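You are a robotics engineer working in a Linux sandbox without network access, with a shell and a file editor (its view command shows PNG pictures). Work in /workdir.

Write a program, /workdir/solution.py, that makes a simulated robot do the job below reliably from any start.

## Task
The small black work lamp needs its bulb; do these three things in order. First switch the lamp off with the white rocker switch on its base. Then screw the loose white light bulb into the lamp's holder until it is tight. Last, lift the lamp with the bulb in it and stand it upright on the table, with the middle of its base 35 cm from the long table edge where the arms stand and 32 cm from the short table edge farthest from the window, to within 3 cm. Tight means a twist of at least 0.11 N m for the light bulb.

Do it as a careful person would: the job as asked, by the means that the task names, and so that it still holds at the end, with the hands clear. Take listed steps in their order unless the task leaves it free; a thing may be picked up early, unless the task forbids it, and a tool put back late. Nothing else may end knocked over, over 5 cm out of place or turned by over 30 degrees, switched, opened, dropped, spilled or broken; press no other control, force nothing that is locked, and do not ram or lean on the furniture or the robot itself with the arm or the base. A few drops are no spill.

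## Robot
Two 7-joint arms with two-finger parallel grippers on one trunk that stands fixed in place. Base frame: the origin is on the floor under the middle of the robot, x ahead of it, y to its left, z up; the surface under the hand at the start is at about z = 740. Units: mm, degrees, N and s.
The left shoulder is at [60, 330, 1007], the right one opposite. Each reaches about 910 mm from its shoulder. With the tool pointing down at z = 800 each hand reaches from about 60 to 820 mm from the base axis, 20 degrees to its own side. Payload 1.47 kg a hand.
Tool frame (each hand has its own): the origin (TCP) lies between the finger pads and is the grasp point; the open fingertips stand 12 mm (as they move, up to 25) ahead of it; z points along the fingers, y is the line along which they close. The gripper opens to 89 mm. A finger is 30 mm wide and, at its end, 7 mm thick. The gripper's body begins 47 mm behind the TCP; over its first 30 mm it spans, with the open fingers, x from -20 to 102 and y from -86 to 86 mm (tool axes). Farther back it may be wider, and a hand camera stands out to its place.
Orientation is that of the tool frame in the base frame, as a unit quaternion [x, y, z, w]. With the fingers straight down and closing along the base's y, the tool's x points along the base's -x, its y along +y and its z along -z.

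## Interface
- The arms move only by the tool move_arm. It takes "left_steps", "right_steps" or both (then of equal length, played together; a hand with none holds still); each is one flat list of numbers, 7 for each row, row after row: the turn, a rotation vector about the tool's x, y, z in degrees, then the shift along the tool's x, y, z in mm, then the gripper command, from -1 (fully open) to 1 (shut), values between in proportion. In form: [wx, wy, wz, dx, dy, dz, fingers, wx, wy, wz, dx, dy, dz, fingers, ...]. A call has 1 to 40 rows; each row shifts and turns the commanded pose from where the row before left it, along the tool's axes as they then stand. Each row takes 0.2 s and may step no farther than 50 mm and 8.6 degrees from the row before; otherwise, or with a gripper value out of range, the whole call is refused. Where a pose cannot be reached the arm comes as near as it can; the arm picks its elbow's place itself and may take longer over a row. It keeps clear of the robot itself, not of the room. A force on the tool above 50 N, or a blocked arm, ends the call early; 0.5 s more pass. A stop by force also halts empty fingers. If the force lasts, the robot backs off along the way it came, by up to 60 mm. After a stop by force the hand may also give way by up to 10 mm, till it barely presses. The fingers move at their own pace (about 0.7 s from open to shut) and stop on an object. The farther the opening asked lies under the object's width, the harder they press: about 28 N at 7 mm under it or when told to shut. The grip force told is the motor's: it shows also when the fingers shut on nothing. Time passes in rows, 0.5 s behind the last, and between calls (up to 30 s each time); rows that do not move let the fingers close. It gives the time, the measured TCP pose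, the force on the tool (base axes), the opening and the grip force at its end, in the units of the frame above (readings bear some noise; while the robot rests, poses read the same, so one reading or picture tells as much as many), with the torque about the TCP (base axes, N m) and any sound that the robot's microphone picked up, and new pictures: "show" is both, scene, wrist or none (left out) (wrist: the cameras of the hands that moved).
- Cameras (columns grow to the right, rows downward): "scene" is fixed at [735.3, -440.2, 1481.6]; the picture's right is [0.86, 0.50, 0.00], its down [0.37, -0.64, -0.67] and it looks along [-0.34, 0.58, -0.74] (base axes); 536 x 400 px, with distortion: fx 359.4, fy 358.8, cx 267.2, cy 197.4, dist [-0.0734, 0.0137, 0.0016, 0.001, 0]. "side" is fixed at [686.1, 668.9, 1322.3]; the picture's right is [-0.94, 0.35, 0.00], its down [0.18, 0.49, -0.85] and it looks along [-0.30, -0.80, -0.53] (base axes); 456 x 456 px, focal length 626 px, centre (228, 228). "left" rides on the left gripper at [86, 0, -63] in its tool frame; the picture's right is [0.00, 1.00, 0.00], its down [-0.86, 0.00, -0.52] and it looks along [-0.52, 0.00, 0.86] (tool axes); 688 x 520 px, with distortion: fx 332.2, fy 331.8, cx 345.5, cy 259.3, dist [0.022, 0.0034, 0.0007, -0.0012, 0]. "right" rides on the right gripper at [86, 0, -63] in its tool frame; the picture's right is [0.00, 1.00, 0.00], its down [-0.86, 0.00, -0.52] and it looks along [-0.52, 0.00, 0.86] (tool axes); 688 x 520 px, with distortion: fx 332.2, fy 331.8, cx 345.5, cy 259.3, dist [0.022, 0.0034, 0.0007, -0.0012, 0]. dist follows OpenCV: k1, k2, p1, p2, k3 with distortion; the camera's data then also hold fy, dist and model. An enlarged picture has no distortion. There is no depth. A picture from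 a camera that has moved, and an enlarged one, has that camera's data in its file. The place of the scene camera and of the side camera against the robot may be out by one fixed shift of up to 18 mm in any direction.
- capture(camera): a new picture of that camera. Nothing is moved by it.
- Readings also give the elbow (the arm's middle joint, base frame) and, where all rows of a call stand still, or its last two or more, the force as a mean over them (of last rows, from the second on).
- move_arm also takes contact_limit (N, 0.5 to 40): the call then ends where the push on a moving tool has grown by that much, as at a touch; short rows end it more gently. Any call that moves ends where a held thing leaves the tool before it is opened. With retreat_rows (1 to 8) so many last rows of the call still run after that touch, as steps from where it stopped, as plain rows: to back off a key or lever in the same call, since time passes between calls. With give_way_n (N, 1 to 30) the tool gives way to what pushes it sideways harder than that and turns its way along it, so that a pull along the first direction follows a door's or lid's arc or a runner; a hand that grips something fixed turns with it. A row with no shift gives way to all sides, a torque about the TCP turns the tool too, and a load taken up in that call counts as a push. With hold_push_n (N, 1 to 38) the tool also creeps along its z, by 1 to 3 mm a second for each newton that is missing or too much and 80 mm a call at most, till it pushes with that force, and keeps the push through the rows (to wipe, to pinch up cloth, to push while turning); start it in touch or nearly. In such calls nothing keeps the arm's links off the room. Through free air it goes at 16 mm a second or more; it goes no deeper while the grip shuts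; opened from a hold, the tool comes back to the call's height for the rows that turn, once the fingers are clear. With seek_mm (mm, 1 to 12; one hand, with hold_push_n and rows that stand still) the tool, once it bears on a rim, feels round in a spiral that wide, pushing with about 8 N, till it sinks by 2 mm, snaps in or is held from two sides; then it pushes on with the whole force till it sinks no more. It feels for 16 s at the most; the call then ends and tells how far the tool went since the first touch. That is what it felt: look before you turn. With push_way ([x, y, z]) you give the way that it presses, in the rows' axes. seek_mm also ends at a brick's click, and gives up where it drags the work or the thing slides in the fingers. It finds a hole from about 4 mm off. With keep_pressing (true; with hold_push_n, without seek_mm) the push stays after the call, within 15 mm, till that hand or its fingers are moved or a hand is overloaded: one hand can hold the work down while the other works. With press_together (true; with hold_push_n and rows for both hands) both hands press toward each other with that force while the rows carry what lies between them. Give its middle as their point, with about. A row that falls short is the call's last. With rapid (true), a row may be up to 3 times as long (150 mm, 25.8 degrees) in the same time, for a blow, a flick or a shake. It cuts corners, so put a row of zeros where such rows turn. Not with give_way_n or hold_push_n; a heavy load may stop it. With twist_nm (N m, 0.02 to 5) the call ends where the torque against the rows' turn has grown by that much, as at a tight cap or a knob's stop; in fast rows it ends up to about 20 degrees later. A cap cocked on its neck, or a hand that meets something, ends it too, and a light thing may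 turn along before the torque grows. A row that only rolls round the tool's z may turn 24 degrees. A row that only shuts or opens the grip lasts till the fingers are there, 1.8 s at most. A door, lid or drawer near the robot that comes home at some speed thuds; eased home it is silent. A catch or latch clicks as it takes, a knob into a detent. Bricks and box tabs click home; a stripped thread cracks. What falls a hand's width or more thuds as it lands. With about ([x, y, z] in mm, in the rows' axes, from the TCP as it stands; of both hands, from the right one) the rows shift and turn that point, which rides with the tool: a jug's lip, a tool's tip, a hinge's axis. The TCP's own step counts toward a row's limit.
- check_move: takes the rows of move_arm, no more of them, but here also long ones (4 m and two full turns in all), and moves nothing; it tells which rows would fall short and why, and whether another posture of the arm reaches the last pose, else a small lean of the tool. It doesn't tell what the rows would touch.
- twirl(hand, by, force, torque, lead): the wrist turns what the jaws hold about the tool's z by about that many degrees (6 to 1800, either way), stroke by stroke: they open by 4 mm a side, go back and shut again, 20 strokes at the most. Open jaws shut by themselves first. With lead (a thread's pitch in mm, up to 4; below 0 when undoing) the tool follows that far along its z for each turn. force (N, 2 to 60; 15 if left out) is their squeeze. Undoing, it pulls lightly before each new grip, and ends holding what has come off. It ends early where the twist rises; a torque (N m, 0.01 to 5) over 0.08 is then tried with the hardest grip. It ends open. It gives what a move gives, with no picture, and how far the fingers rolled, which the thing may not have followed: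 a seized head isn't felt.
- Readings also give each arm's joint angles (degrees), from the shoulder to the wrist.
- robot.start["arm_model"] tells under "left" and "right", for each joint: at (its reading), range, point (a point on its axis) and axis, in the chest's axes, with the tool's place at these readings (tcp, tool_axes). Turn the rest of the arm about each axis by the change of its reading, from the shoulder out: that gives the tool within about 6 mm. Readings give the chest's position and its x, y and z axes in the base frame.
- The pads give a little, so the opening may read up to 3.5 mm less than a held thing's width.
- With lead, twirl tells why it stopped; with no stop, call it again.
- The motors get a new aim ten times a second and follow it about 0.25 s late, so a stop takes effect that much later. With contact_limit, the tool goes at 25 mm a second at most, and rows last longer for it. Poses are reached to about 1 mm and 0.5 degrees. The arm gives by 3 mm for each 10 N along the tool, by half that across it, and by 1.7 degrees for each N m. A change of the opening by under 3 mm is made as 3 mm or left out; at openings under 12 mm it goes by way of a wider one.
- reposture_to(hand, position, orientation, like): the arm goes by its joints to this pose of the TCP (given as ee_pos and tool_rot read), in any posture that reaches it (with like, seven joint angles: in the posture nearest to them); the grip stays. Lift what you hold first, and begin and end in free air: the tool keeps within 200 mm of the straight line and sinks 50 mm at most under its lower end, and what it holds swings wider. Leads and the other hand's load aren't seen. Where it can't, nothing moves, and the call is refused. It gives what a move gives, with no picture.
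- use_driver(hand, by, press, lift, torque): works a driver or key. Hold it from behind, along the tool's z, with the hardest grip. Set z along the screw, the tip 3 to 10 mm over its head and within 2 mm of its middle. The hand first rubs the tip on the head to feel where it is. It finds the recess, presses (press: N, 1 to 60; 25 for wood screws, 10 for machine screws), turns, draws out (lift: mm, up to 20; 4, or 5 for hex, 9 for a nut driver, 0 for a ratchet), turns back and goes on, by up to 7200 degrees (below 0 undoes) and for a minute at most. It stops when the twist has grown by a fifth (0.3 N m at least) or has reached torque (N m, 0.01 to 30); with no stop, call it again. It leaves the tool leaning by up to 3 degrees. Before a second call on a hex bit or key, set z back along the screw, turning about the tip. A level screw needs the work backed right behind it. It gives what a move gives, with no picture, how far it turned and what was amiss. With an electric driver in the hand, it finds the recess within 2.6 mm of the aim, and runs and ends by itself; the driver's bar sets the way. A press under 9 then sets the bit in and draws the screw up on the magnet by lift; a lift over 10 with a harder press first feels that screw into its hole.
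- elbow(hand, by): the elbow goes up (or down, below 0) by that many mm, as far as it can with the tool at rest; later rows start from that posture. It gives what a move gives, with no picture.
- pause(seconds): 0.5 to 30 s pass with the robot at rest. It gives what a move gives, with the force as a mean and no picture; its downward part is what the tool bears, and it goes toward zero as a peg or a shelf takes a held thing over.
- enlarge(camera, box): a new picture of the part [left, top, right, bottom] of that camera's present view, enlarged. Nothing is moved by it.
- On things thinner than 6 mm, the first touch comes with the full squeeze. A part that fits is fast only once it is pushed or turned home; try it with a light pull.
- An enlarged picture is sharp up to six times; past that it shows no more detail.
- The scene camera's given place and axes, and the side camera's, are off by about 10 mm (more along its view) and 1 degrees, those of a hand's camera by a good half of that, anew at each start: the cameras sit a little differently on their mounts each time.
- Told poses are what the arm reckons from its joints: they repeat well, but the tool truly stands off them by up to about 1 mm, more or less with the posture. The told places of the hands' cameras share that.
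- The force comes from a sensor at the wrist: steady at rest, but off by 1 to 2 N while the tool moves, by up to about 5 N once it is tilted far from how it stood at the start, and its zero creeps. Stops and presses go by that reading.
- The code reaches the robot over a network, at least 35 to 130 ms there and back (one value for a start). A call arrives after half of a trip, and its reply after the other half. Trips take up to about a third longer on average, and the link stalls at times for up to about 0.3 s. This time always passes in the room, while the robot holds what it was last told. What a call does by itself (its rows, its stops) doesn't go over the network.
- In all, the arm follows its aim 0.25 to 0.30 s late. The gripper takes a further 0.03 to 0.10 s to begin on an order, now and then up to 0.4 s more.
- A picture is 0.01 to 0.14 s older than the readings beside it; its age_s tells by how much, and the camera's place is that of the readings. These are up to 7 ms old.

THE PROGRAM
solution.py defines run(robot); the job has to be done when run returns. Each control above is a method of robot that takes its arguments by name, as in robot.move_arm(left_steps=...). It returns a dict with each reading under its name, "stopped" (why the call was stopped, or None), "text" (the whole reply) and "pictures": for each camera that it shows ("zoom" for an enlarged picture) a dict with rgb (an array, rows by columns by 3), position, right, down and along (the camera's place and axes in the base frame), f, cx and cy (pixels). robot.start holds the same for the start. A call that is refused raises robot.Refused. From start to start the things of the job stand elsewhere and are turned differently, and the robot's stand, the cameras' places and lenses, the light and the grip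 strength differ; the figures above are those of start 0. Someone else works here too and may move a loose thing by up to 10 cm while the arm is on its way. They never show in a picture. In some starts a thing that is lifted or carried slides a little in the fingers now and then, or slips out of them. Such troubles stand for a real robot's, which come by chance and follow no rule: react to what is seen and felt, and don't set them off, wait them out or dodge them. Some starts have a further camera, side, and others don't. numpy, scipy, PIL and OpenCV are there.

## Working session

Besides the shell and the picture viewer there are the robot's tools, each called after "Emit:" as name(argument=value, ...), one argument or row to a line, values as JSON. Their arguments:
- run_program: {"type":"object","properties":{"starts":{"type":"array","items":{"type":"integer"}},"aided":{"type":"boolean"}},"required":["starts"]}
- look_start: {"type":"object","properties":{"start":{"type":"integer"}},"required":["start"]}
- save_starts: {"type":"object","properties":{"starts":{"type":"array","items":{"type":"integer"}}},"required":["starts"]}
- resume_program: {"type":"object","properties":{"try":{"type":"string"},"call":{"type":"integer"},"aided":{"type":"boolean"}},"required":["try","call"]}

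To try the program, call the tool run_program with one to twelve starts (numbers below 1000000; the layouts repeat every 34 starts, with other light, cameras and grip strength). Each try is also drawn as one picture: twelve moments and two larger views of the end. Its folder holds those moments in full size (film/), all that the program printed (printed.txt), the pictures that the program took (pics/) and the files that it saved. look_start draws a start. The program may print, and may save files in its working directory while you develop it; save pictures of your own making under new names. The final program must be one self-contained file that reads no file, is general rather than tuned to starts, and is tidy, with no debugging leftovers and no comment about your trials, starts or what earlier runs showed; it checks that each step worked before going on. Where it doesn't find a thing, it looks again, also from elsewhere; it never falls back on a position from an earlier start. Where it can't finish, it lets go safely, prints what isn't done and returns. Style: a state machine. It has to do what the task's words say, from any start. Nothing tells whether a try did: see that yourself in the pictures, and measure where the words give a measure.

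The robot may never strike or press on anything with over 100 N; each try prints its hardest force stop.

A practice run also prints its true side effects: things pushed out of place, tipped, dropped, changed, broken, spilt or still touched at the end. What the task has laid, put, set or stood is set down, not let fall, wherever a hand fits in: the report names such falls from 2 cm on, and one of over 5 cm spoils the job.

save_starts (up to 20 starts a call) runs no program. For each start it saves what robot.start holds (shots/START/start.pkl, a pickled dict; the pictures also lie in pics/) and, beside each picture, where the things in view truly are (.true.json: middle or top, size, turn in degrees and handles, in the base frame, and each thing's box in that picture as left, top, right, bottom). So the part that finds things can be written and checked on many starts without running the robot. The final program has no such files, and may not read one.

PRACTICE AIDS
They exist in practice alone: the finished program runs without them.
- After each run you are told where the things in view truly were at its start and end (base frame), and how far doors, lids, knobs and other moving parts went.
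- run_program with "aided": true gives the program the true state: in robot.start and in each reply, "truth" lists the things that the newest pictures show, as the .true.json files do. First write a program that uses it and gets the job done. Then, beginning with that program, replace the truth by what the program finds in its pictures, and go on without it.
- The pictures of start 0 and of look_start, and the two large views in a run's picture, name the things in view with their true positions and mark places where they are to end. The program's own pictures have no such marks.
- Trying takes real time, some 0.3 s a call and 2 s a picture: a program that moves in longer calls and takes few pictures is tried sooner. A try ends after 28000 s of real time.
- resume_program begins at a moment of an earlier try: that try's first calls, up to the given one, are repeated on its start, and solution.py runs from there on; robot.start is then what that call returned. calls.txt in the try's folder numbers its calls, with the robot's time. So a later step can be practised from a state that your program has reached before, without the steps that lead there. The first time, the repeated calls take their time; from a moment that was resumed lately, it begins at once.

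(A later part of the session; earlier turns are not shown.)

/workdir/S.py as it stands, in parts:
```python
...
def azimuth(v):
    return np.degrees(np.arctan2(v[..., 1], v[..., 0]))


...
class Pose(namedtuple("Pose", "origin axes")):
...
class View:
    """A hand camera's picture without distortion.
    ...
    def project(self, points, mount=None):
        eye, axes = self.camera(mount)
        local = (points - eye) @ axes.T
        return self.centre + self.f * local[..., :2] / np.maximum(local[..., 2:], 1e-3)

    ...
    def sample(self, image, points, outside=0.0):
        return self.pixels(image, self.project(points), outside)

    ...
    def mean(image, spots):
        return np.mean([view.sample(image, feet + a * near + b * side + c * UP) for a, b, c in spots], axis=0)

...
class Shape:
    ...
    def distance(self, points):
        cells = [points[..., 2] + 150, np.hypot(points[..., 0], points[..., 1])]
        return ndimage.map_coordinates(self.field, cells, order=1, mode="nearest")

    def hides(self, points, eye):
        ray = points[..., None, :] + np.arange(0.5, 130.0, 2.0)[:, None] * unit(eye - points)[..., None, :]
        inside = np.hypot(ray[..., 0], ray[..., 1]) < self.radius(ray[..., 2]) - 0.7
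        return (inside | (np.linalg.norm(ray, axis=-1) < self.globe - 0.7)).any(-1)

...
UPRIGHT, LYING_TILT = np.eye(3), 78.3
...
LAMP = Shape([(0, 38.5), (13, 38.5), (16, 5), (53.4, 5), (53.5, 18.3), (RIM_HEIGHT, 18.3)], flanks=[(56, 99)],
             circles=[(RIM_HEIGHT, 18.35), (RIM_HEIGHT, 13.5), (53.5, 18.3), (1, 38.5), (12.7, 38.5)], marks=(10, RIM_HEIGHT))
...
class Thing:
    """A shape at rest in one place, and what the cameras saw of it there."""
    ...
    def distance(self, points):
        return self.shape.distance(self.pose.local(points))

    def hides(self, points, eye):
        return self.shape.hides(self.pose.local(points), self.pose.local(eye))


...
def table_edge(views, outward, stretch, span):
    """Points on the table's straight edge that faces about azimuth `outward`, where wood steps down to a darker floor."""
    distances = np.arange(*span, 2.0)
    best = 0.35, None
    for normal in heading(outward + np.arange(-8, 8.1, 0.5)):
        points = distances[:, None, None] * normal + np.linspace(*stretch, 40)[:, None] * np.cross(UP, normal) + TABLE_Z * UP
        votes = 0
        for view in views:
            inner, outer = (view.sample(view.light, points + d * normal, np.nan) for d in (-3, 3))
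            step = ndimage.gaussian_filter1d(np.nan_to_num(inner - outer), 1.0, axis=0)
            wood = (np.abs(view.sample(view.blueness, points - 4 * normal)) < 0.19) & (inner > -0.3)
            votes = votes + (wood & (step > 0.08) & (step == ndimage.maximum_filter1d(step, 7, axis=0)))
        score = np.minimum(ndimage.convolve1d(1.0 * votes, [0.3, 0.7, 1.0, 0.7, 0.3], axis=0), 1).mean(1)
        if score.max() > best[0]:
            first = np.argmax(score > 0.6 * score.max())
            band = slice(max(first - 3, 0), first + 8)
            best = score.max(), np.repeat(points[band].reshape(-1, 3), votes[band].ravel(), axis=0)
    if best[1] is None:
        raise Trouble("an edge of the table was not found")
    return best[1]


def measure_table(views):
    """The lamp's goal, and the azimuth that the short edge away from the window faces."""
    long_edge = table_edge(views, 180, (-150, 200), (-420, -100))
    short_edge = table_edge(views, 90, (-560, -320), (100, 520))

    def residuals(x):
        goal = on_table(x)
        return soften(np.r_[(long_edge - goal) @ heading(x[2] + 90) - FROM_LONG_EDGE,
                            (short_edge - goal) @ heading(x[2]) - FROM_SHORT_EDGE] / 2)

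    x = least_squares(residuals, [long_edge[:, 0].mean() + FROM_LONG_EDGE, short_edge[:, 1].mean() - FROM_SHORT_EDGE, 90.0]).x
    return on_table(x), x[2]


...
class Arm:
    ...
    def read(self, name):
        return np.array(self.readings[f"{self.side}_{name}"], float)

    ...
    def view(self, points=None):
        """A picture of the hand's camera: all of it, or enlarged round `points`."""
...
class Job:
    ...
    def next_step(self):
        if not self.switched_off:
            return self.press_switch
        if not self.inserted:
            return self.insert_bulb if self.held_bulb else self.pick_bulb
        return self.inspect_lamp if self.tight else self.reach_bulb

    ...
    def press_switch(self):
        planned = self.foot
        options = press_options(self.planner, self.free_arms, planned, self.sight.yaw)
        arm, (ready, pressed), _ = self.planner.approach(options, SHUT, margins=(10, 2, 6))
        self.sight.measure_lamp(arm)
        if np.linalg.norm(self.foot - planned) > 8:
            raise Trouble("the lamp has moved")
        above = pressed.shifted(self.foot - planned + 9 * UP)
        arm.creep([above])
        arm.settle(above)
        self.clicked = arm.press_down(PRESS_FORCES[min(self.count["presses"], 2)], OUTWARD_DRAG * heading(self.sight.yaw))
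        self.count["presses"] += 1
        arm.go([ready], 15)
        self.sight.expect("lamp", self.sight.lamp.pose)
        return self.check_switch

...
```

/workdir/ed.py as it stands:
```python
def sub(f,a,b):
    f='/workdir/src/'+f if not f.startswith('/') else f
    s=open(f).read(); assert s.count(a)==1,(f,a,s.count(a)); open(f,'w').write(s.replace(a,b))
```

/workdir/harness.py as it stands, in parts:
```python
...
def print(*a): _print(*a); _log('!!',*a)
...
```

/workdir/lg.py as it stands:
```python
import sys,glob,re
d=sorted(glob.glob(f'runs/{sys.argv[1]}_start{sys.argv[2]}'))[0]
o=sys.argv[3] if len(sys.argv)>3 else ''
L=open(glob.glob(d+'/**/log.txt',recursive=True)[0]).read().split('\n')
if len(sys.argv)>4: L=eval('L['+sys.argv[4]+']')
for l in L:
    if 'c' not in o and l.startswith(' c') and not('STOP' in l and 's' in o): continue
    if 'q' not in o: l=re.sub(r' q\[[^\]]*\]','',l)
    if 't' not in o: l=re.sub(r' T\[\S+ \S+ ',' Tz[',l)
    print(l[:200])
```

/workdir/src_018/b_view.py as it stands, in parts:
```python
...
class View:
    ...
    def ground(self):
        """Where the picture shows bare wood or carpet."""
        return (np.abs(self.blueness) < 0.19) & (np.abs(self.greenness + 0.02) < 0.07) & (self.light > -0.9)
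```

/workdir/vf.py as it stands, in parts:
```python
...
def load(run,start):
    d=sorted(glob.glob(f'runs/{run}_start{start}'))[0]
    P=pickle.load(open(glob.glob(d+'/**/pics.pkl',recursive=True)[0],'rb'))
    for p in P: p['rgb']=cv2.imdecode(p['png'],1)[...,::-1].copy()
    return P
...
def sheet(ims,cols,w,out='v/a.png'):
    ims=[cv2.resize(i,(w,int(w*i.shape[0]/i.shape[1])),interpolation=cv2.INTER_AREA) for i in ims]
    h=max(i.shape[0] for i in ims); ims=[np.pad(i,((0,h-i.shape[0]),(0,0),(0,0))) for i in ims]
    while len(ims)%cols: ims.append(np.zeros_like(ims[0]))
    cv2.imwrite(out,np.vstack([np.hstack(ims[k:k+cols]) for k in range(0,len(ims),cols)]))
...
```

View /workdir/v/a.png

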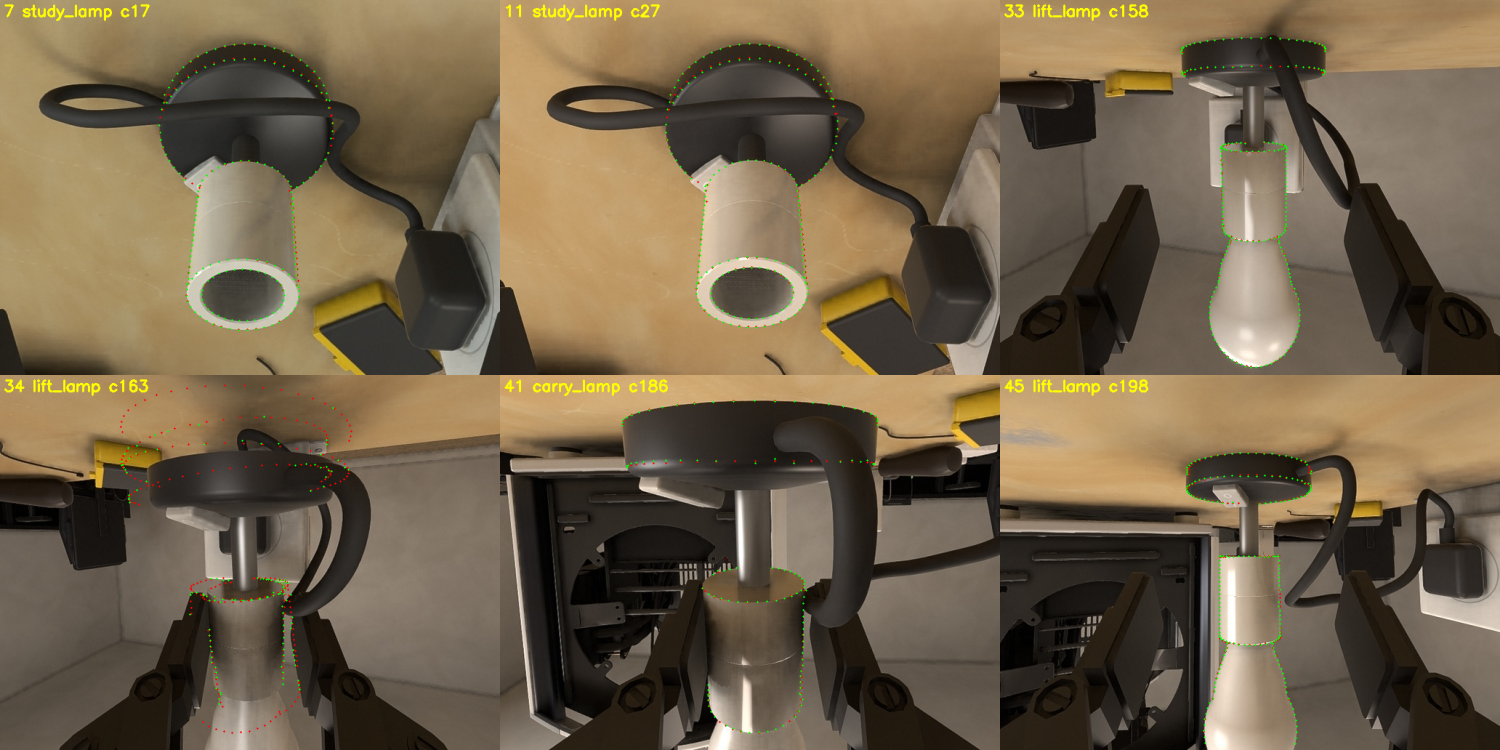

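```bash
cd /workdir && python - <<'E'
import glob,json,pickle
out=[]
for s in range(40):
    T={}
    for f in glob.glob(f'shots/{s}/**/*.true.json',recursive=True):
        t=json.load(open(f)); t=t.get('things',t) if isinstance(t,dict) else t
        for x in t: T[x['name']]=x
    c=T.get('lamp cord'); out.append(f"{s}:{c and (c['centre'][2],c.get('size'))}")
print(' '.join(out))
E
grep -h "goal" runs/0[2]*/log.txt | wc -l; python - <<'E'
import glob,re,pickle,numpy as np
for d in sorted(glob.glob('/workdir/runs/0[12]*')):
    try: L=open(d+'/log.txt').read(); P=pickle.load(open(d+'/pics.pkl','rb'))
    except Exception: continue
    g=re.search(r'goal \[(\S+) (\S+)',L); T=P[-1]['truth'].get('table corner') if P else None
    if g and T:
        e=np.array(g.groups(),float)-np.array(T['centre'][:2])-[0,40]
        if np.abs(e).max()>7: print(d[14:],e.round(1))
E
cat t2[0-2].py | head -40
```

```text
0:(749.0, None) 1:(746.0, None) 2:None 3:(746.0, None) 4:(746.0, None) 5:(747.0, None) 6:(749.0, None) 7:(746.0, None) 8:(775.0, None) 9:(746.0, None) 10:(746.0, None) 11:(747.0, None) 12:(746.0, None) 13:(747.0, None) 14:(746.0, None) 15:(747.0, None) 16:(747.0, None) 17:(746.0, None) 18:(751.0, None) 19:(747.0, None) 20:(746.0, None) 21:(747.0, None) 22:(746.0, None) 23:(747.0, None) 24:(747.0, None) 25:(746.0, None) 26:None 27:(746.0, None) 28:(746.0, None) 29:None 30:(747.0, None) 31:(751.0, None) 32:(746.0, None) 33:(747.0, None) 34:(749.0, None) 35:(746.0, None) 36:(749.0, None) 37:(746.0, None) 38:(746.0, None) 39:(747.0, None)
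161
import S,re,glob,sys; from S import *; from truth import start
class R: pass
def room_of(d,s):
    r=R(); r.start=start(s%34); j=Job(r); room=j.planner.room; room.heights=np.load(d+'/heights.npy')
    room.field=room.CELL*ndimage.distance_transform_edt(room.cells[...,2]>room.heights[...,None]-room.CELL); return j,room
j,room=room_of('runs/019_start62',62); a=j.arms[0]
h=room.heights; i0=lambda x,y:(int((x-120)/6),int((y+620)/6))
(a0,b0),(a1,b1)=i0(540,150),i0(720,290); print((h[a0:a1:2,b0:b1:2]-740).astype(int))
for q in ([160,-83,-112,87,-48,23,-131],[161,-84,-113,86,-47,22,-133]):
    p,piv,hin=a.forward(np.radians(q)); print(p.origin.round(),'h4',hin[4].round(2),'h5',hin[5].round(2))
    for back in (0,50,100,150,200):
        c=piv[4]-back*hin[4]*np.sign(hin[4]@(piv[4]-piv[3])); print(back,c.round(),[round(float(room.distance((c+s*hin[5])[None])[0])) for s in (-45,0,45)])
exec(open('t20.py').read().split("j,room=room_of(")[0])
for d in sorted(glob.glob('runs/01[789]*')):
    s=int(d.split('start')[1]); j,room=room_of(d,s); best={-45:(999,),0:(999,),45:(999,)}
    for l in open(d+'/log.txt'):
        if l.startswith('=='): st=l.split()[1]
        m=re.match(r' c\d+ \w+ (\w) .* q\[([^\]]*)\]',l)
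        if m:
            a=j.arms['lr'.index(m[1])]; p,piv,hin=a.forward(np.radians([float(x) for x in m[2].split()]))
            c=piv[4]-np.arange(0,300,50)[:,None]*hin[4]*np.sign(hin[4]@(piv[4]-piv[3]))
            for k in best:
                pts=c+k*hin[5]; best[k]=min(best[k],(round(float(min(room.distance(pts).min(),pts[:,2].min()-740))),m[1],st))
    print(s,best)
print([np.sign(a.forward(a.rest)[2][4]@(a.forward(a.rest)[1][4]-a.forward(a.rest)[1][3])) for a in j.arms])
from pl import *
j=setup(2); arm=j.arms[0]
print(np.degrees(arm.limits).round())
q=np.radians([25,-37,2,171,15,-20,170]); p=arm.forward(q)[0]; print(p.origin, lean(p))
foot=on_table((670.4,95)); 
take=Pose(foot+78*UP,leaning(160,65)); sb=stepped_back(take)
for way in j.planner.ways_out(arm,sb)[:2]:
    P=arm.follow(q,path([p,*way[::-1],sb],20,8))
    print(P and np.degrees(P[::3]).round())
q=np.radians([149,-72,-117,135,12,-70,116]); print(arm.forward(q)[0].origin,arm.forward(q)[1][3])
goal=on_table((630,-30)); 
way = [take.turned(t * 87, foot).shifted(t * t * (goal-foot) + LAMP_LIFT * UP) for t in np.linspace(0, 1, 7)]
for pose in path([sb,take,*way],20,8):
    q=arm.solve(q,pose); print(pose.origin.round(),np.degrees(q).round(),arm.forward(q)[1][3].round())Traceback (most recent call last):
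  File "<stdin>", line 7, in <module>
KeyError: 'centre'
```

```bash
cd /workdir && cat > te.py <<'E'
# replay of measure_table over stored runs
import S,sys,glob,re,pickle,os; from S import *
def views_of(d):
    P=pickle.load(open(d+'/pics.pkl','rb')); last=next((k for k,p in enumerate(P) if p['state'] not in('survey','study_lamp')),len(P)-1)
    m=P[last]['mounts']; V=[]
    for p in P[:last]:
        if p['cam']!='zoom':
            p['rgb']=cv2.imdecode(p['png'],1)[...,::-1].copy(); v=View(p,m[p['src']=='right'],None); v.rgb=p['rgb']; v.pic=p; V.append(v)
    return V
def truth_of(d):
    s=int(d.split('start')[1])%34
    import json
    for f in glob.glob(f'shots/{s}/**/*.true.json',recursive=True):
        t=json.load(open(f)); t=t.get('things',t) if isinstance(t,dict) else t
        for x in t:
            if x['name']=='table corner': return np.array(x['top'][:2])+[0,40]
def job(d):
    try: V=views_of(d)
    except Exception as e: return None
    if len(V)<10: return None
    try: g=S.measure_table(V)
    except Trouble as t: return d,None,None
    return d,g[0][:2]-truth_of(d),g[1]
if __name__=='__main__':
    from multiprocessing import Pool
    R=[r for r in Pool(4).map(job,sorted(sum([glob.glob(a) for a in sys.argv[1:]],[]))) if r]
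    E=np.array([r[1] for r in R if r[1] is not None]); print(len(R),len(E),'median',np.median(E,0).round(1),'mad',np.median(np.abs(E-np.median(E,0)),0).round(1))
    for d,e,a in R:
        if e is None or np.abs(e).max()>6: print(d,e if e is None else e.round(1),a and round(a,1))
E
nproc; time python te.py 'runs/02*' 'runs/019*'
```

```text
2
69 69 median [-0.3 -4.8] mad [1.  0.8]
runs/020_start131 [-2.6 -6.5] 89.6
runs/021_start104 [-1. -6.] 89.9
runs/022_start211 [   1.7 -148.4] 91.3
runs/022_start214 [-2.8 -6.7] 89.6
runs/024_start4005 [-0.  -6.4] 90.5
runs/025_start4005 [ 0.2 -6.9] 90.2
runs/026_start20001 [-0.6 -6.1] 89.8
runs/027_start10231 [-3.1 -8.7] 89.9
runs/028_start10202 [-0.9 -6.3] 90.0
runs/028_start10229 [-0.9 -6.2] 89.8
runs/029_start896125 [-1.2 -6.4] 89.7
runs/029_start947723 [   2.  -148.5] 90.7
real	0m58.614s
user	1m49.009s
sys	0m3.935s
```

```bash
cd /workdir && python - <<'E'
from te import *; from vf import sheet
V=views_of('runs/029_start947723'); e=table_edge(V,90,(-560,-320),(100,520)); print(len(e),e.mean(0),e.min(0),e.max(0))
ims=[]
for v in V[:6]+V[6:10]:
    im=v.rgb[...,::-1].copy()
    for u in v.project(e): cv2.circle(im,tuple(np.round(u).astype(int)),2,(0,0,255),-1)
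    for u in v.project(np.array([(x,290,740.) for x in range(320,560,12)])): cv2.circle(im,tuple(np.round(u).astype(int)),1,(0,255,0),-1)
    ims.append(im)
sheet([ims[k] for k in (0,2,4,6,7,9)],3,500)
E
```

```text
178 [500.07342732 139.8633546  740.        ] [444.28057743 132.25156208 740.        ] [555.54072252 149.59629857 740.        ]
```

View /workdir/v/a.png

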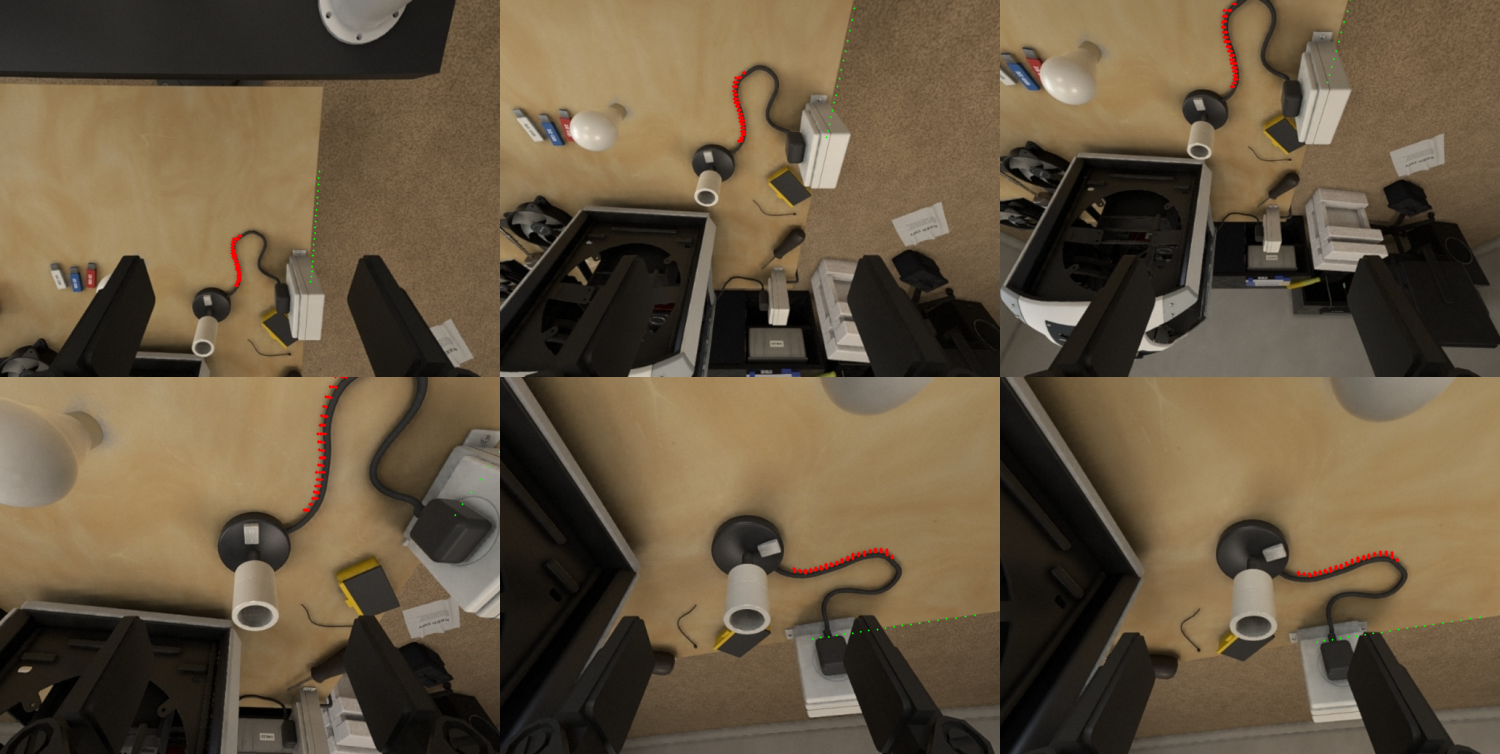

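```bash
cd /workdir && python lg.py 029 294788 c | awk '/== lift_lamp/{n++} n>=4' | grep -v "TRUTH light\|fit BULB\|place \|obs" | cut -c1-125 | head -62
```

```text
== lift_lamp cpu76 mem345
 c216 move_ r n9 t486 [437.4 -146.8 1050.3] F[0.2 -0.2 -0.3] Tz[0.000] w88.4 
 c217 move_ r n9 t489 [465.6 -437.1 1050.5] F[0.1 -0.4 -0.2] Tz[0.010] w88.4 
 c218 move_ l n2 t490 [465.9 439.5 1050.4] F[0.2 -0.5 0.3] Tz[0.040] w72.0 
 c219 repos l n0 t493 [426.9 125.9 1049.4] F[-0.7 0.3 -0.1] Tz[-0.020] w72.0 
 c220 move_ l n3 t495 [515.6 76.5 1013.9] F[-0.7 0.0 0.1] Tz[0.020] w72.0 
 c221 move_ l n40 conta=12.00 t504 [573.3 43.7 870.6] F[-0.8 0.1 0.0] Tz[0.020] w72.0 
 c222 move_ l n11 conta=12.00 t507 [573.4 43.4 816.3] F[-0.8 0.0 0.3] Tz[0.030] w72.0 
  option left lean65 side156 cam156 None gaps [56 6 6] cpu79
  fit LAMP [647.8 9.3 740.4] ax[0.7 -0.1] sup0.73/152 pic 50
  height 151.7
 c224 move_ l n17 conta=12.00 t512 [647.6 11.0 818.1] F[-2.1 0.7 -0.4] Tz[0.080] w72.0 
  TRUTH work lamp [655.0, 6.0, 790.0] yaw -83.0 tilt 0
 c225 move_ l n1 t513 [647.2 9.8 818.9] F[-0.9 -1.9 2.0] Tz[0.090] w36.7 
 c226 move_ l n6 t516 [648.7 11.1 859.7] F[-1.2 0.0 -5.6] Tz[0.030] w36.7 
  TRUTH work lamp [656.0, 7.0, 831.0] yaw -82.0 tilt 0
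  fit LAMP [658.4 6.1 781.2] ax[0.4 0.2] sup0.80/112 pic 51
== carry_lamp cpu80 mem348
 c228 move_ l n8 conta=3.50 t518 [647.8 11.5 861.3] F[-0.7 -0.1 -5.9] Tz[-0.010] w36.7 
  TRUTH work lamp [656.0, 11.0, 833.0] yaw -60.0 tilt 0
  fit LAMP [658.9 10.4 782.8] ax[0.1 0.3] sup0.82/120 pic 52
== carry_lamp cpu80 mem348
 c230 move_ l n8 conta=3.50 t521 [647.5 10.3 859.9] F[-0.5 -0.1 -5.9] Tz[-0.030] w36.7 
  TRUTH work lamp [656.0, 13.0, 832.0] yaw -37.0 tilt 1
  fit LAMP [658.5 13.1 781.8] ax[-0.3 0.4] sup0.76/122 pic 53
== carry_lamp cpu81 mem348
 c232 move_ l n8 conta=3.50 t524 [647.5 10.8 861.3] F[0.0 -0.1 -5.9] Tz[-0.010] w36.7 
  TRUTH work lamp [654.0, 18.0, 833.0] yaw -14.0 tilt 1
  fit LAMP [657.0 19.1 783.3] ax[-0.6 -0.5] sup0.74/129 pic 54
== set_lamp_down cpu81 mem348
 c234 move_ l n26 conta=10.00 t530 [647.3 11.2 818.5] F[0.3 -0.4 -2.0] Tz[-0.030] w36.7 STOP stopped in row 26 (left hand): t
  TRUTH work lamp [653.0, 18.0, 790.0] yaw -14.0 tilt 0
 c235 move_ l n1 t532 [647.3 10.9 818.8] F[0.0 -1.2 0.9] Tz[-0.030] w72.0 
 c236 move_ l n17 conta=12.00 t536 [589.5 -45.2 818.1] F[-0.1 -0.5 0.4] Tz[0.020] w72.4 
== inspect_lamp cpu81 mem348
 c237 move_ l n24 conta=12.00 t542 [590.1 -5.4 908.2] F[-0.7 0.2 0.4] Tz[-0.030] w88.7 
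  option left lean9 side195 cam195 None gaps [127 36 154] cpu82
  fit LAMP [654.9 18.3 739.7] ax[-0.1 -0.1] sup0.78/153 pic 56
  height 153.7
  rocker [258.00 0.45]
== lift_lamp cpu83 mem348
 c240 move_ l n9 t548 [414.2 106.1 1050.3] F[-0.7 0.3 0.5] Tz[-0.020] w88.7 
 c241 repos l n0 t551 [425.6 123.3 1050.2] F[-0.7 0.3 0.4] Tz[-0.040] w88.7 
 c242 move_ l n3 t553 [516.2 72.5 1013.4] F[-0.9 0.3 0.3] Tz[-0.040] w72.0 
 c243 move_ l n40 conta=12.00 t562 [577.3 36.7 870.9] F[-0.4 0.4 0.1] Tz[-0.050] w72.0 
 c244 move_ l n11 conta=12.00 t565 [576.8 36.3 816.4] F[-0.7 0.2 0.7] Tz[-0.030] w72.0 
  option left lean65 side166 cam166 None gaps [58 6 6] cpu85
  fit LAMP [654.8 17.5 740.2] ax[0.5 0.0] sup0.80/153 pic 57
  height 151.8
 c246 move_ l n17 conta=12.00 t570 [654.4 23.1 816.6] F[-3.9 4.1 -1.1] Tz[0.180] w72.7 
  TRUTH work lamp [680.0, 7.0, 790.0] yaw -39.0 tilt 0
 c247 move_ l n1 t571 [655.0 19.1 816.9] F[-3.9 5.7 -1.5] Tz[0.220] w73.3 
 c248 move_ l n1 t572 [654.9 18.5 818.4] F[-4.0 6.0 -1.9] Tz[0.190] w73.3 
 c249 move_ l n1 t574 [655.7 21.0 818.1] F[-3.6 8.5 -1.2] Tz[0.170] w5.9 
  TRUTH work lamp [699.0, 9.0, 790.0] yaw -44.0 tilt 0
!! lift_lamp: the holder is not between the fingers
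== recover cpu86 mem369
 c250 move_ l n12 t577 [503.4 118.9 925.1] F[-2.3 2.3 -2.7] Tz[-0.170] w0.0 STOP stopped in row 11 (left hand): the force on 
  TRUTH work lamp [490.0, 77.0, 775.0] yaw -166.0 tilt 95
!! recover: the left hand did not get there (stopped in row 11 (left hand): the force on the tool passed its limit at 55 N (t
== recover cpu87 mem369
 c251 move_ l n5 t579 [441.5 145.6 1058.4] F[-0.5 0.2 0.1] Tz[-0.030] w0.0 
```

```bash
cd /workdir && python - <<'E'
from ed import sub
sub('f_room.py','''            inner, outer = (view.sample(view.light, points + d * normal, np.nan) for d in (-3, 3))
            step = ndimage.gaussian_filter1d(np.nan_to_num(inner - outer), 1.0, axis=0)
            wood = (np.abs(view.sample(view.blueness, points - 4 * normal)) < 0.19) & (inner > -0.3)
            votes = votes + (wood & (step > 0.08) & (step == ndimage.maximum_filter1d(step, 7, axis=0)))
''','''            inner, outer, beyond = (view.sample(view.light, points + d * normal, np.nan) for d in (-3, 3, 16))
            step = ndimage.gaussian_filter1d(np.nan_to_num(inner - outer), 1.0, axis=0)
            wood = (np.abs(view.sample(view.blueness, points - 4 * normal)) < 0.19) & (inner > -0.3)
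            cord = beyond - outer > np.maximum(step / 2, 0.15)
            votes = votes + (wood & ~cord & (step > 0.08) & (step == ndimage.maximum_filter1d(step, 7, axis=0)))
''')
sub('f_room.py','''    short_edge = table_edge(views, 90, (-560, -320), (100, 520))
''','''    short_edge = table_edge(views, 90, -long_edge[:, 0].mean() - np.array([280, 20]), (100, 520))
''')
E
cat src/*.py > S.py; time python te.py 'runs/02*' 'runs/019*'
```

```text
69 69 median [-0.2 -4.9] mad [0.9 0.7]
runs/020_start131 [-2.8 -6.1] 89.7
runs/022_start214 [-2.4 -6.5] 89.7
runs/024_start4005 [ 0.1 -6.6] 90.3
runs/025_start4005 [ 0.4 -7. ] 90.1
runs/026_start20001 [-0.6 -6.4] 89.7
runs/027_start10231 [-3.  -8.8] 89.8
runs/028_start10202 [-0.7 -6.2] 90.1
runs/028_start10229 [-0.9 -6.2] 89.7
runs/029_start896125 [-0.8 -6.1] 89.8
real	0m53.547s
user	1m40.861s
sys	0m2.700s
```

```bash
cd /workdir && cat > cd1.py <<'E'
import S,sys,glob,re,pickle; from S import *; from vf import sheet
def load(d,states=('study_lamp','check_switch')):
    P=pickle.load(open(d+'/pics.pkl','rb')); L=open(d+'/log.txt').read()
    last=next((k for k,p in enumerate(P) if p['state']=='pick_bulb'),None)
    if last is None: return None,None
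    m=P[last]['mounts']; V=[]
    for p in P[:last]:
        if p['cam']!='zoom' and p['state'] in states:
            p['rgb']=cv2.imdecode(p['png'],1)[...,::-1].copy(); v=View(p,m[p['src']=='right'],None); v.rgb=p['rgb']; v.pic=p; V.append(v)
    foot=np.array(re.findall(r'obs lamp \[(.*?)\]',L[:L.index('== pick_bulb')])[-1].split(),float)
    return V,foot
def raised_cord(views, things, foot, need=2):
    points = foot + np.mgrid[-120:121:4, -120:121:4, 36:110:4].reshape(3, -1).T
    points = points[np.min([thing.distance(points) for thing in things], axis=0) > 3]
    votes = np.zeros(len(points))
    for view in views:
        dark = cv2.dilate(view.dark, np.ones((5, 5), np.uint8))
        thin = dark - cv2.morphologyEx(dark, cv2.MORPH_OPEN, np.ones((27, 27), np.uint8))
        hidden = np.any([thing.hides(points, view.eye) for thing in things], axis=0)
        votes += ~hidden & (view.sample(thin, points) > 0.5)
        kept = hidden | (view.sample(dark, points, 1.0) > 0.5)
        points, votes = points[kept], votes[kept]
    return points[votes >= need]
if __name__=='__main__':
    import time
    for d in sorted(sum([glob.glob(a) for a in sys.argv[1:]],[])):
        V,foot=load(d)
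        if V is None: continue
        th=[Thing(LAMP,Pose(foot,UPRIGHT))]; t=time.time()
        c=[raised_cord(V,th,foot,n)-foot for n in (1,2,3)]
        near=[x[(np.hypot(*x[:,:2].T)<75)&(x[:,2]>46)] for x in c]
        print(d[5:],'L%d'%(int(d.split('start')[1])%34),[int(azimuth(v.eye-foot)%360) for v in V],[len(x) for x in c],'near',[len(x) for x in near],'top',[x[:,2].max() if len(x) else 0 for x in c],'%.1fs'%((time.time()-t)/3))
E
python cd1.py 'runs/029*' 'runs/028*' 'runs/017*' 'runs/016*'
```

```text
Traceback (most recent call last):
  File "/workdir/cd1.py", line 27, in <module>
    V,foot=load(d)
           ~~~~^^^
  File "/workdir/cd1.py", line 3, in load
    P=pickle.load(open(d+'/pics.pkl','rb')); L=open(d+'/log.txt').read()
                  ~~~~^^^^^^^^^^^^^^^^^^^^
FileNotFoundError: [Errno 2] No such file or directory: 'runs/016_start13/pics.pkl'
```

```bash
cd /workdir && python cd1.py 'runs/029*' 'runs/028*' 'runs/027*' 2>&1 | tail -26
```

```text
027_start10213 L13 [187, 255, 183, 253, 270] [1437, 566, 147] near [130, 75, 34] top [np.float64(108.0), np.float64(108.0), np.float64(108.0)] 0.8s
027_start10215 L15 [184, 254, 186, 255, 196] [727, 517, 225] near [176, 172, 110] top [np.float64(108.0), np.float64(108.0), np.float64(108.0)] 0.5s
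027_start10223 L23 [184, 249, 185, 253, 253] [1304, 732, 472] near [149, 100, 71] top [np.float64(108.0), np.float64(108.0), np.float64(108.0)] 0.6s
027_start10226 L26 [187, 249, 184, 254, 206] [1864, 771, 370] near [212, 80, 42] top [np.float64(108.0), np.float64(108.0), np.float64(108.0)] 0.7s
027_start10227 L27 [185, 254, 185, 255, 165] [1013, 858, 366] near [391, 341, 149] top [np.float64(108.0), np.float64(108.0), np.float64(108.0)] 0.6s
027_start10228 L28 [187, 254, 182, 236, 269] [2446, 649, 200] near [157, 99, 37] top [np.float64(108.0), np.float64(108.0), np.float64(108.0)] 0.7s
028_start10200 L0 [184, 254, 185, 255, 90] [638, 310, 129] near [279, 125, 52] top [np.float64(108.0), np.float64(108.0), np.float64(108.0)] 0.6s
028_start10202 L2 [187, 255, 184, 255, 88] [940, 457, 133] near [114, 71, 16] top [np.float64(108.0), np.float64(108.0), np.float64(108.0)] 0.6s
028_start10218 L18 [183, 254, 186, 256, 91] [912, 412, 126] near [149, 70, 19] top [np.float64(108.0), np.float64(108.0), np.float64(108.0)] 0.6s
028_start10219 L19 [185, 254, 184, 253, 254] [1566, 1299, 744] near [282, 269, 212] top [np.float64(108.0), np.float64(108.0), np.float64(108.0)] 0.6s
028_start10229 L29 [187, 257, 184, 254, 254] [2522, 1990, 1103] near [419, 399, 360] top [np.float64(108.0), np.float64(108.0), np.float64(108.0)] 0.7s
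028_start10230 L30 [183, 250, 185, 254, 165] [935, 706, 330] near [322, 283, 150] top [np.float64(108.0), np.float64(108.0), np.float64(108.0)] 0.6s
028_start10231 L31 [187, 253, 185, 255, 90] [981, 412, 158] near [122, 61, 14] top [np.float64(108.0), np.float64(108.0), np.float64(108.0)] 0.6s
028_start10232 L32 [186, 255, 183, 253, 208] [1729, 1036, 452] near [167, 125, 44] top [np.float64(108.0), np.float64(108.0), np.float64(108.0)] 0.7s
029_start294788 L8 [184, 255, 184, 255, 240] [1219, 1057, 487] near [510, 469, 265] top [np.float64(108.0), np.float64(108.0), np.float64(108.0)] 0.6s
029_start409648 L16 [186, 253, 185, 255, 257] [780, 663, 404] near [213, 208, 149] top [np.float64(108.0), np.float64(108.0), np.float64(108.0)] 0.6s
029_start704178 L4 [183, 252, 185, 255, 270] [941, 767, 559] near [244, 225, 201] top [np.float64(108.0), np.float64(108.0), np.float64(108.0)] 0.5s
029_start779449 L33 [187, 255, 185, 253, 240] [519, 331, 135] near [103, 60, 16] top [np.float64(108.0), np.float64(108.0), np.float64(108.0)] 0.6s
029_start834506 L10 [184, 253, 184, 255, 255] [1104, 966, 854] near [399, 391, 377] top [np.float64(108.0), np.float64(108.0), np.float64(108.0)] 0.6s
029_start836618 L14 [184, 257, 184, 256, 181] [1445, 1143, 456] near [525, 495, 229] top [np.float64(108.0), np.float64(108.0), np.float64(108.0)] 0.7s
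029_start896125 L21 [187, 255, 184, 254, 270] [492, 356, 196] near [124, 96, 44] top [np.float64(108.0), np.float64(108.0), np.float64(108.0)] 0.6s
029_start947723 L7 [185, 254, 184, 255, 255] [1950, 1611, 1279] near [429, 421, 398] top [np.float64(108.0), np.float64(108.0), np.float64(108.0)] 0.7s
```

```bash
cd /workdir && cat > cd2.py <<'E'
from cd1 import *; import cd1
ims=[]
for d in sys.argv[1:]:
    V,foot=load(d); th=[Thing(LAMP,Pose(foot,UPRIGHT))]; c=cd1.raised_cord(V,th,foot)
    for v in V[:2]+V[4:5]:
        im=v.rgb[...,::-1].copy(); dark=v.dark
        im[dark>0.5]=(im[dark>0.5]*0.5+np.array([60,0,0])).astype(np.uint8)
        for u,p in zip(v.project(c),c): cv2.circle(im,tuple(np.round(u).astype(int)),1,(0,int(np.clip((p[2]-776)*3.5,0,255)),255),-1)
        ims.append(im)
sheet(ims,3,520)
E
python cd2.py runs/029_start294788 runs/029_start836618 runs/029_start834506
```

```text
(no output)
```

View /workdir/v/a.png

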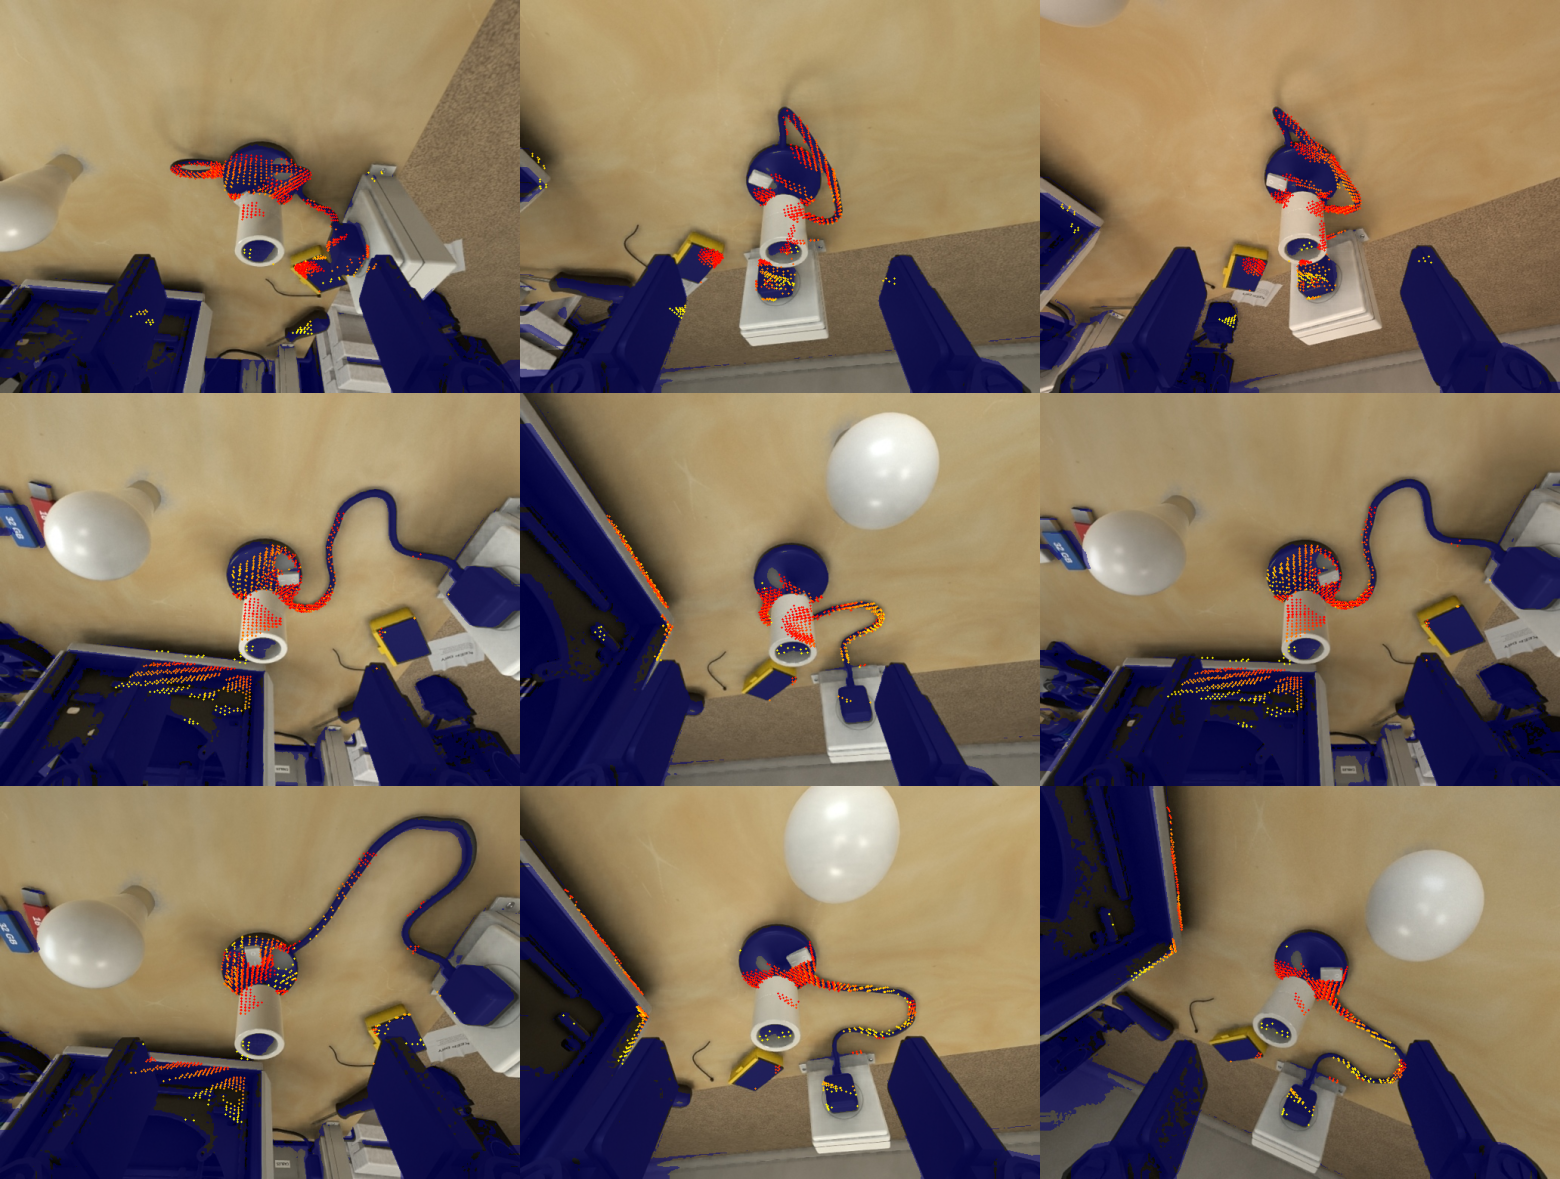

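```bash
cd /workdir && python - <<'E'
import re
s=open('cd1.py').read()
s=s.replace("states=('study_lamp','check_switch')","states=('survey','study_lamp','check_switch')")
a=s.index('def raised_cord'); b=s.index("if __name__")
s=s[:a]+'''def raised_cord(views, things, foot, need=2):
    points = foot + np.mgrid[-120:121:4, -120:121:4, 36:110:4].reshape(3, -1).T
    points = points[np.min([thing.distance(points) for thing in things], axis=0) > 3]
    votes = np.zeros(len(points))
    for view in views:
        dark = cv2.dilate(view.dark, np.ones((5, 5), np.uint8))
        thin = dark * (cv2.blur(view.ground.astype(np.float32), (25, 25)) > 0.45)
        hidden = np.any([thing.hides(points, view.eye) for thing in things], axis=0)
        votes += ~hidden & (view.sample(thin, points) > 0.5)
        kept = hidden | (view.sample(dark, points, 1.0) > 0.5)
        points, votes = points[kept], votes[kept]
    return points[votes >= need]
'''+s[b:]
s=s.replace("for n in (1,2,3)","for n in (2,3,4)").replace("[x[:,2].max() if len(x) else 0 for x in c]","[int(x[:,2].max()) if len(x) else 0 for x in near]").replace("[int(azimuth(v.eye-foot)%360) for v in V]","")
s=s.replace("%34),,","%34),")
open('cd1.py','w').write(s)
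E
python cd1.py 'runs/029*' 'runs/028*' 2>&1 | tail -26; sed -i 's/V\[:2\]+V\[4:5\]/V[2:3]+V[6:8]/' cd2.py;  python cd2.py runs/029_start294788 runs/028_start10218
```

```text
028_start10200 L0 [101, 58, 13] near [16, 10, 5] top [60, 56, 56] 0.7s
028_start10202 L2 [119, 78, 8] near [13, 5, 0] top [60, 52, 0] 1.0s
028_start10218 L18 [185, 122, 57] near [26, 24, 16] top [64, 64, 56] 0.6s
028_start10219 L19 [41, 26, 3] near [14, 11, 3] top [60, 60, 60] 0.9s
028_start10229 L29 [34, 29, 0] near [1, 1, 0] top [48, 48, 0] 1.6s
028_start10230 L30 [244, 119, 31] near [61, 27, 4] top [88, 88, 72] 0.8s
028_start10231 L31 [97, 63, 3] near [5, 3, 0] top [52, 52, 0] 1.3s
028_start10232 L32 [100, 29, 4] near [14, 5, 1] top [96, 52, 48] 1.5s
029_start294788 L8 [451, 324, 198] near [227, 191, 129] top [80, 80, 80] 0.9s
029_start409648 L16 [88, 34, 6] near [25, 13, 4] top [60, 60, 60] 0.9s
029_start704178 L4 [82, 66, 32] near [34, 29, 13] top [68, 68, 68] 0.6s
029_start779449 L33 [168, 105, 19] near [39, 19, 5] top [64, 64, 60] 0.6s
029_start834506 L10 [169, 134, 39] near [85, 76, 30] top [72, 72, 72] 1.0s
029_start836618 L14 [136, 76, 34] near [62, 28, 13] top [68, 68, 68] 0.7s
029_start896125 L21 [62, 36, 5] near [12, 6, 2] top [56, 52, 52] 0.8s
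029_start947723 L7 [156, 120, 26] near [56, 48, 23] top [72, 72, 72] 1.1s
```

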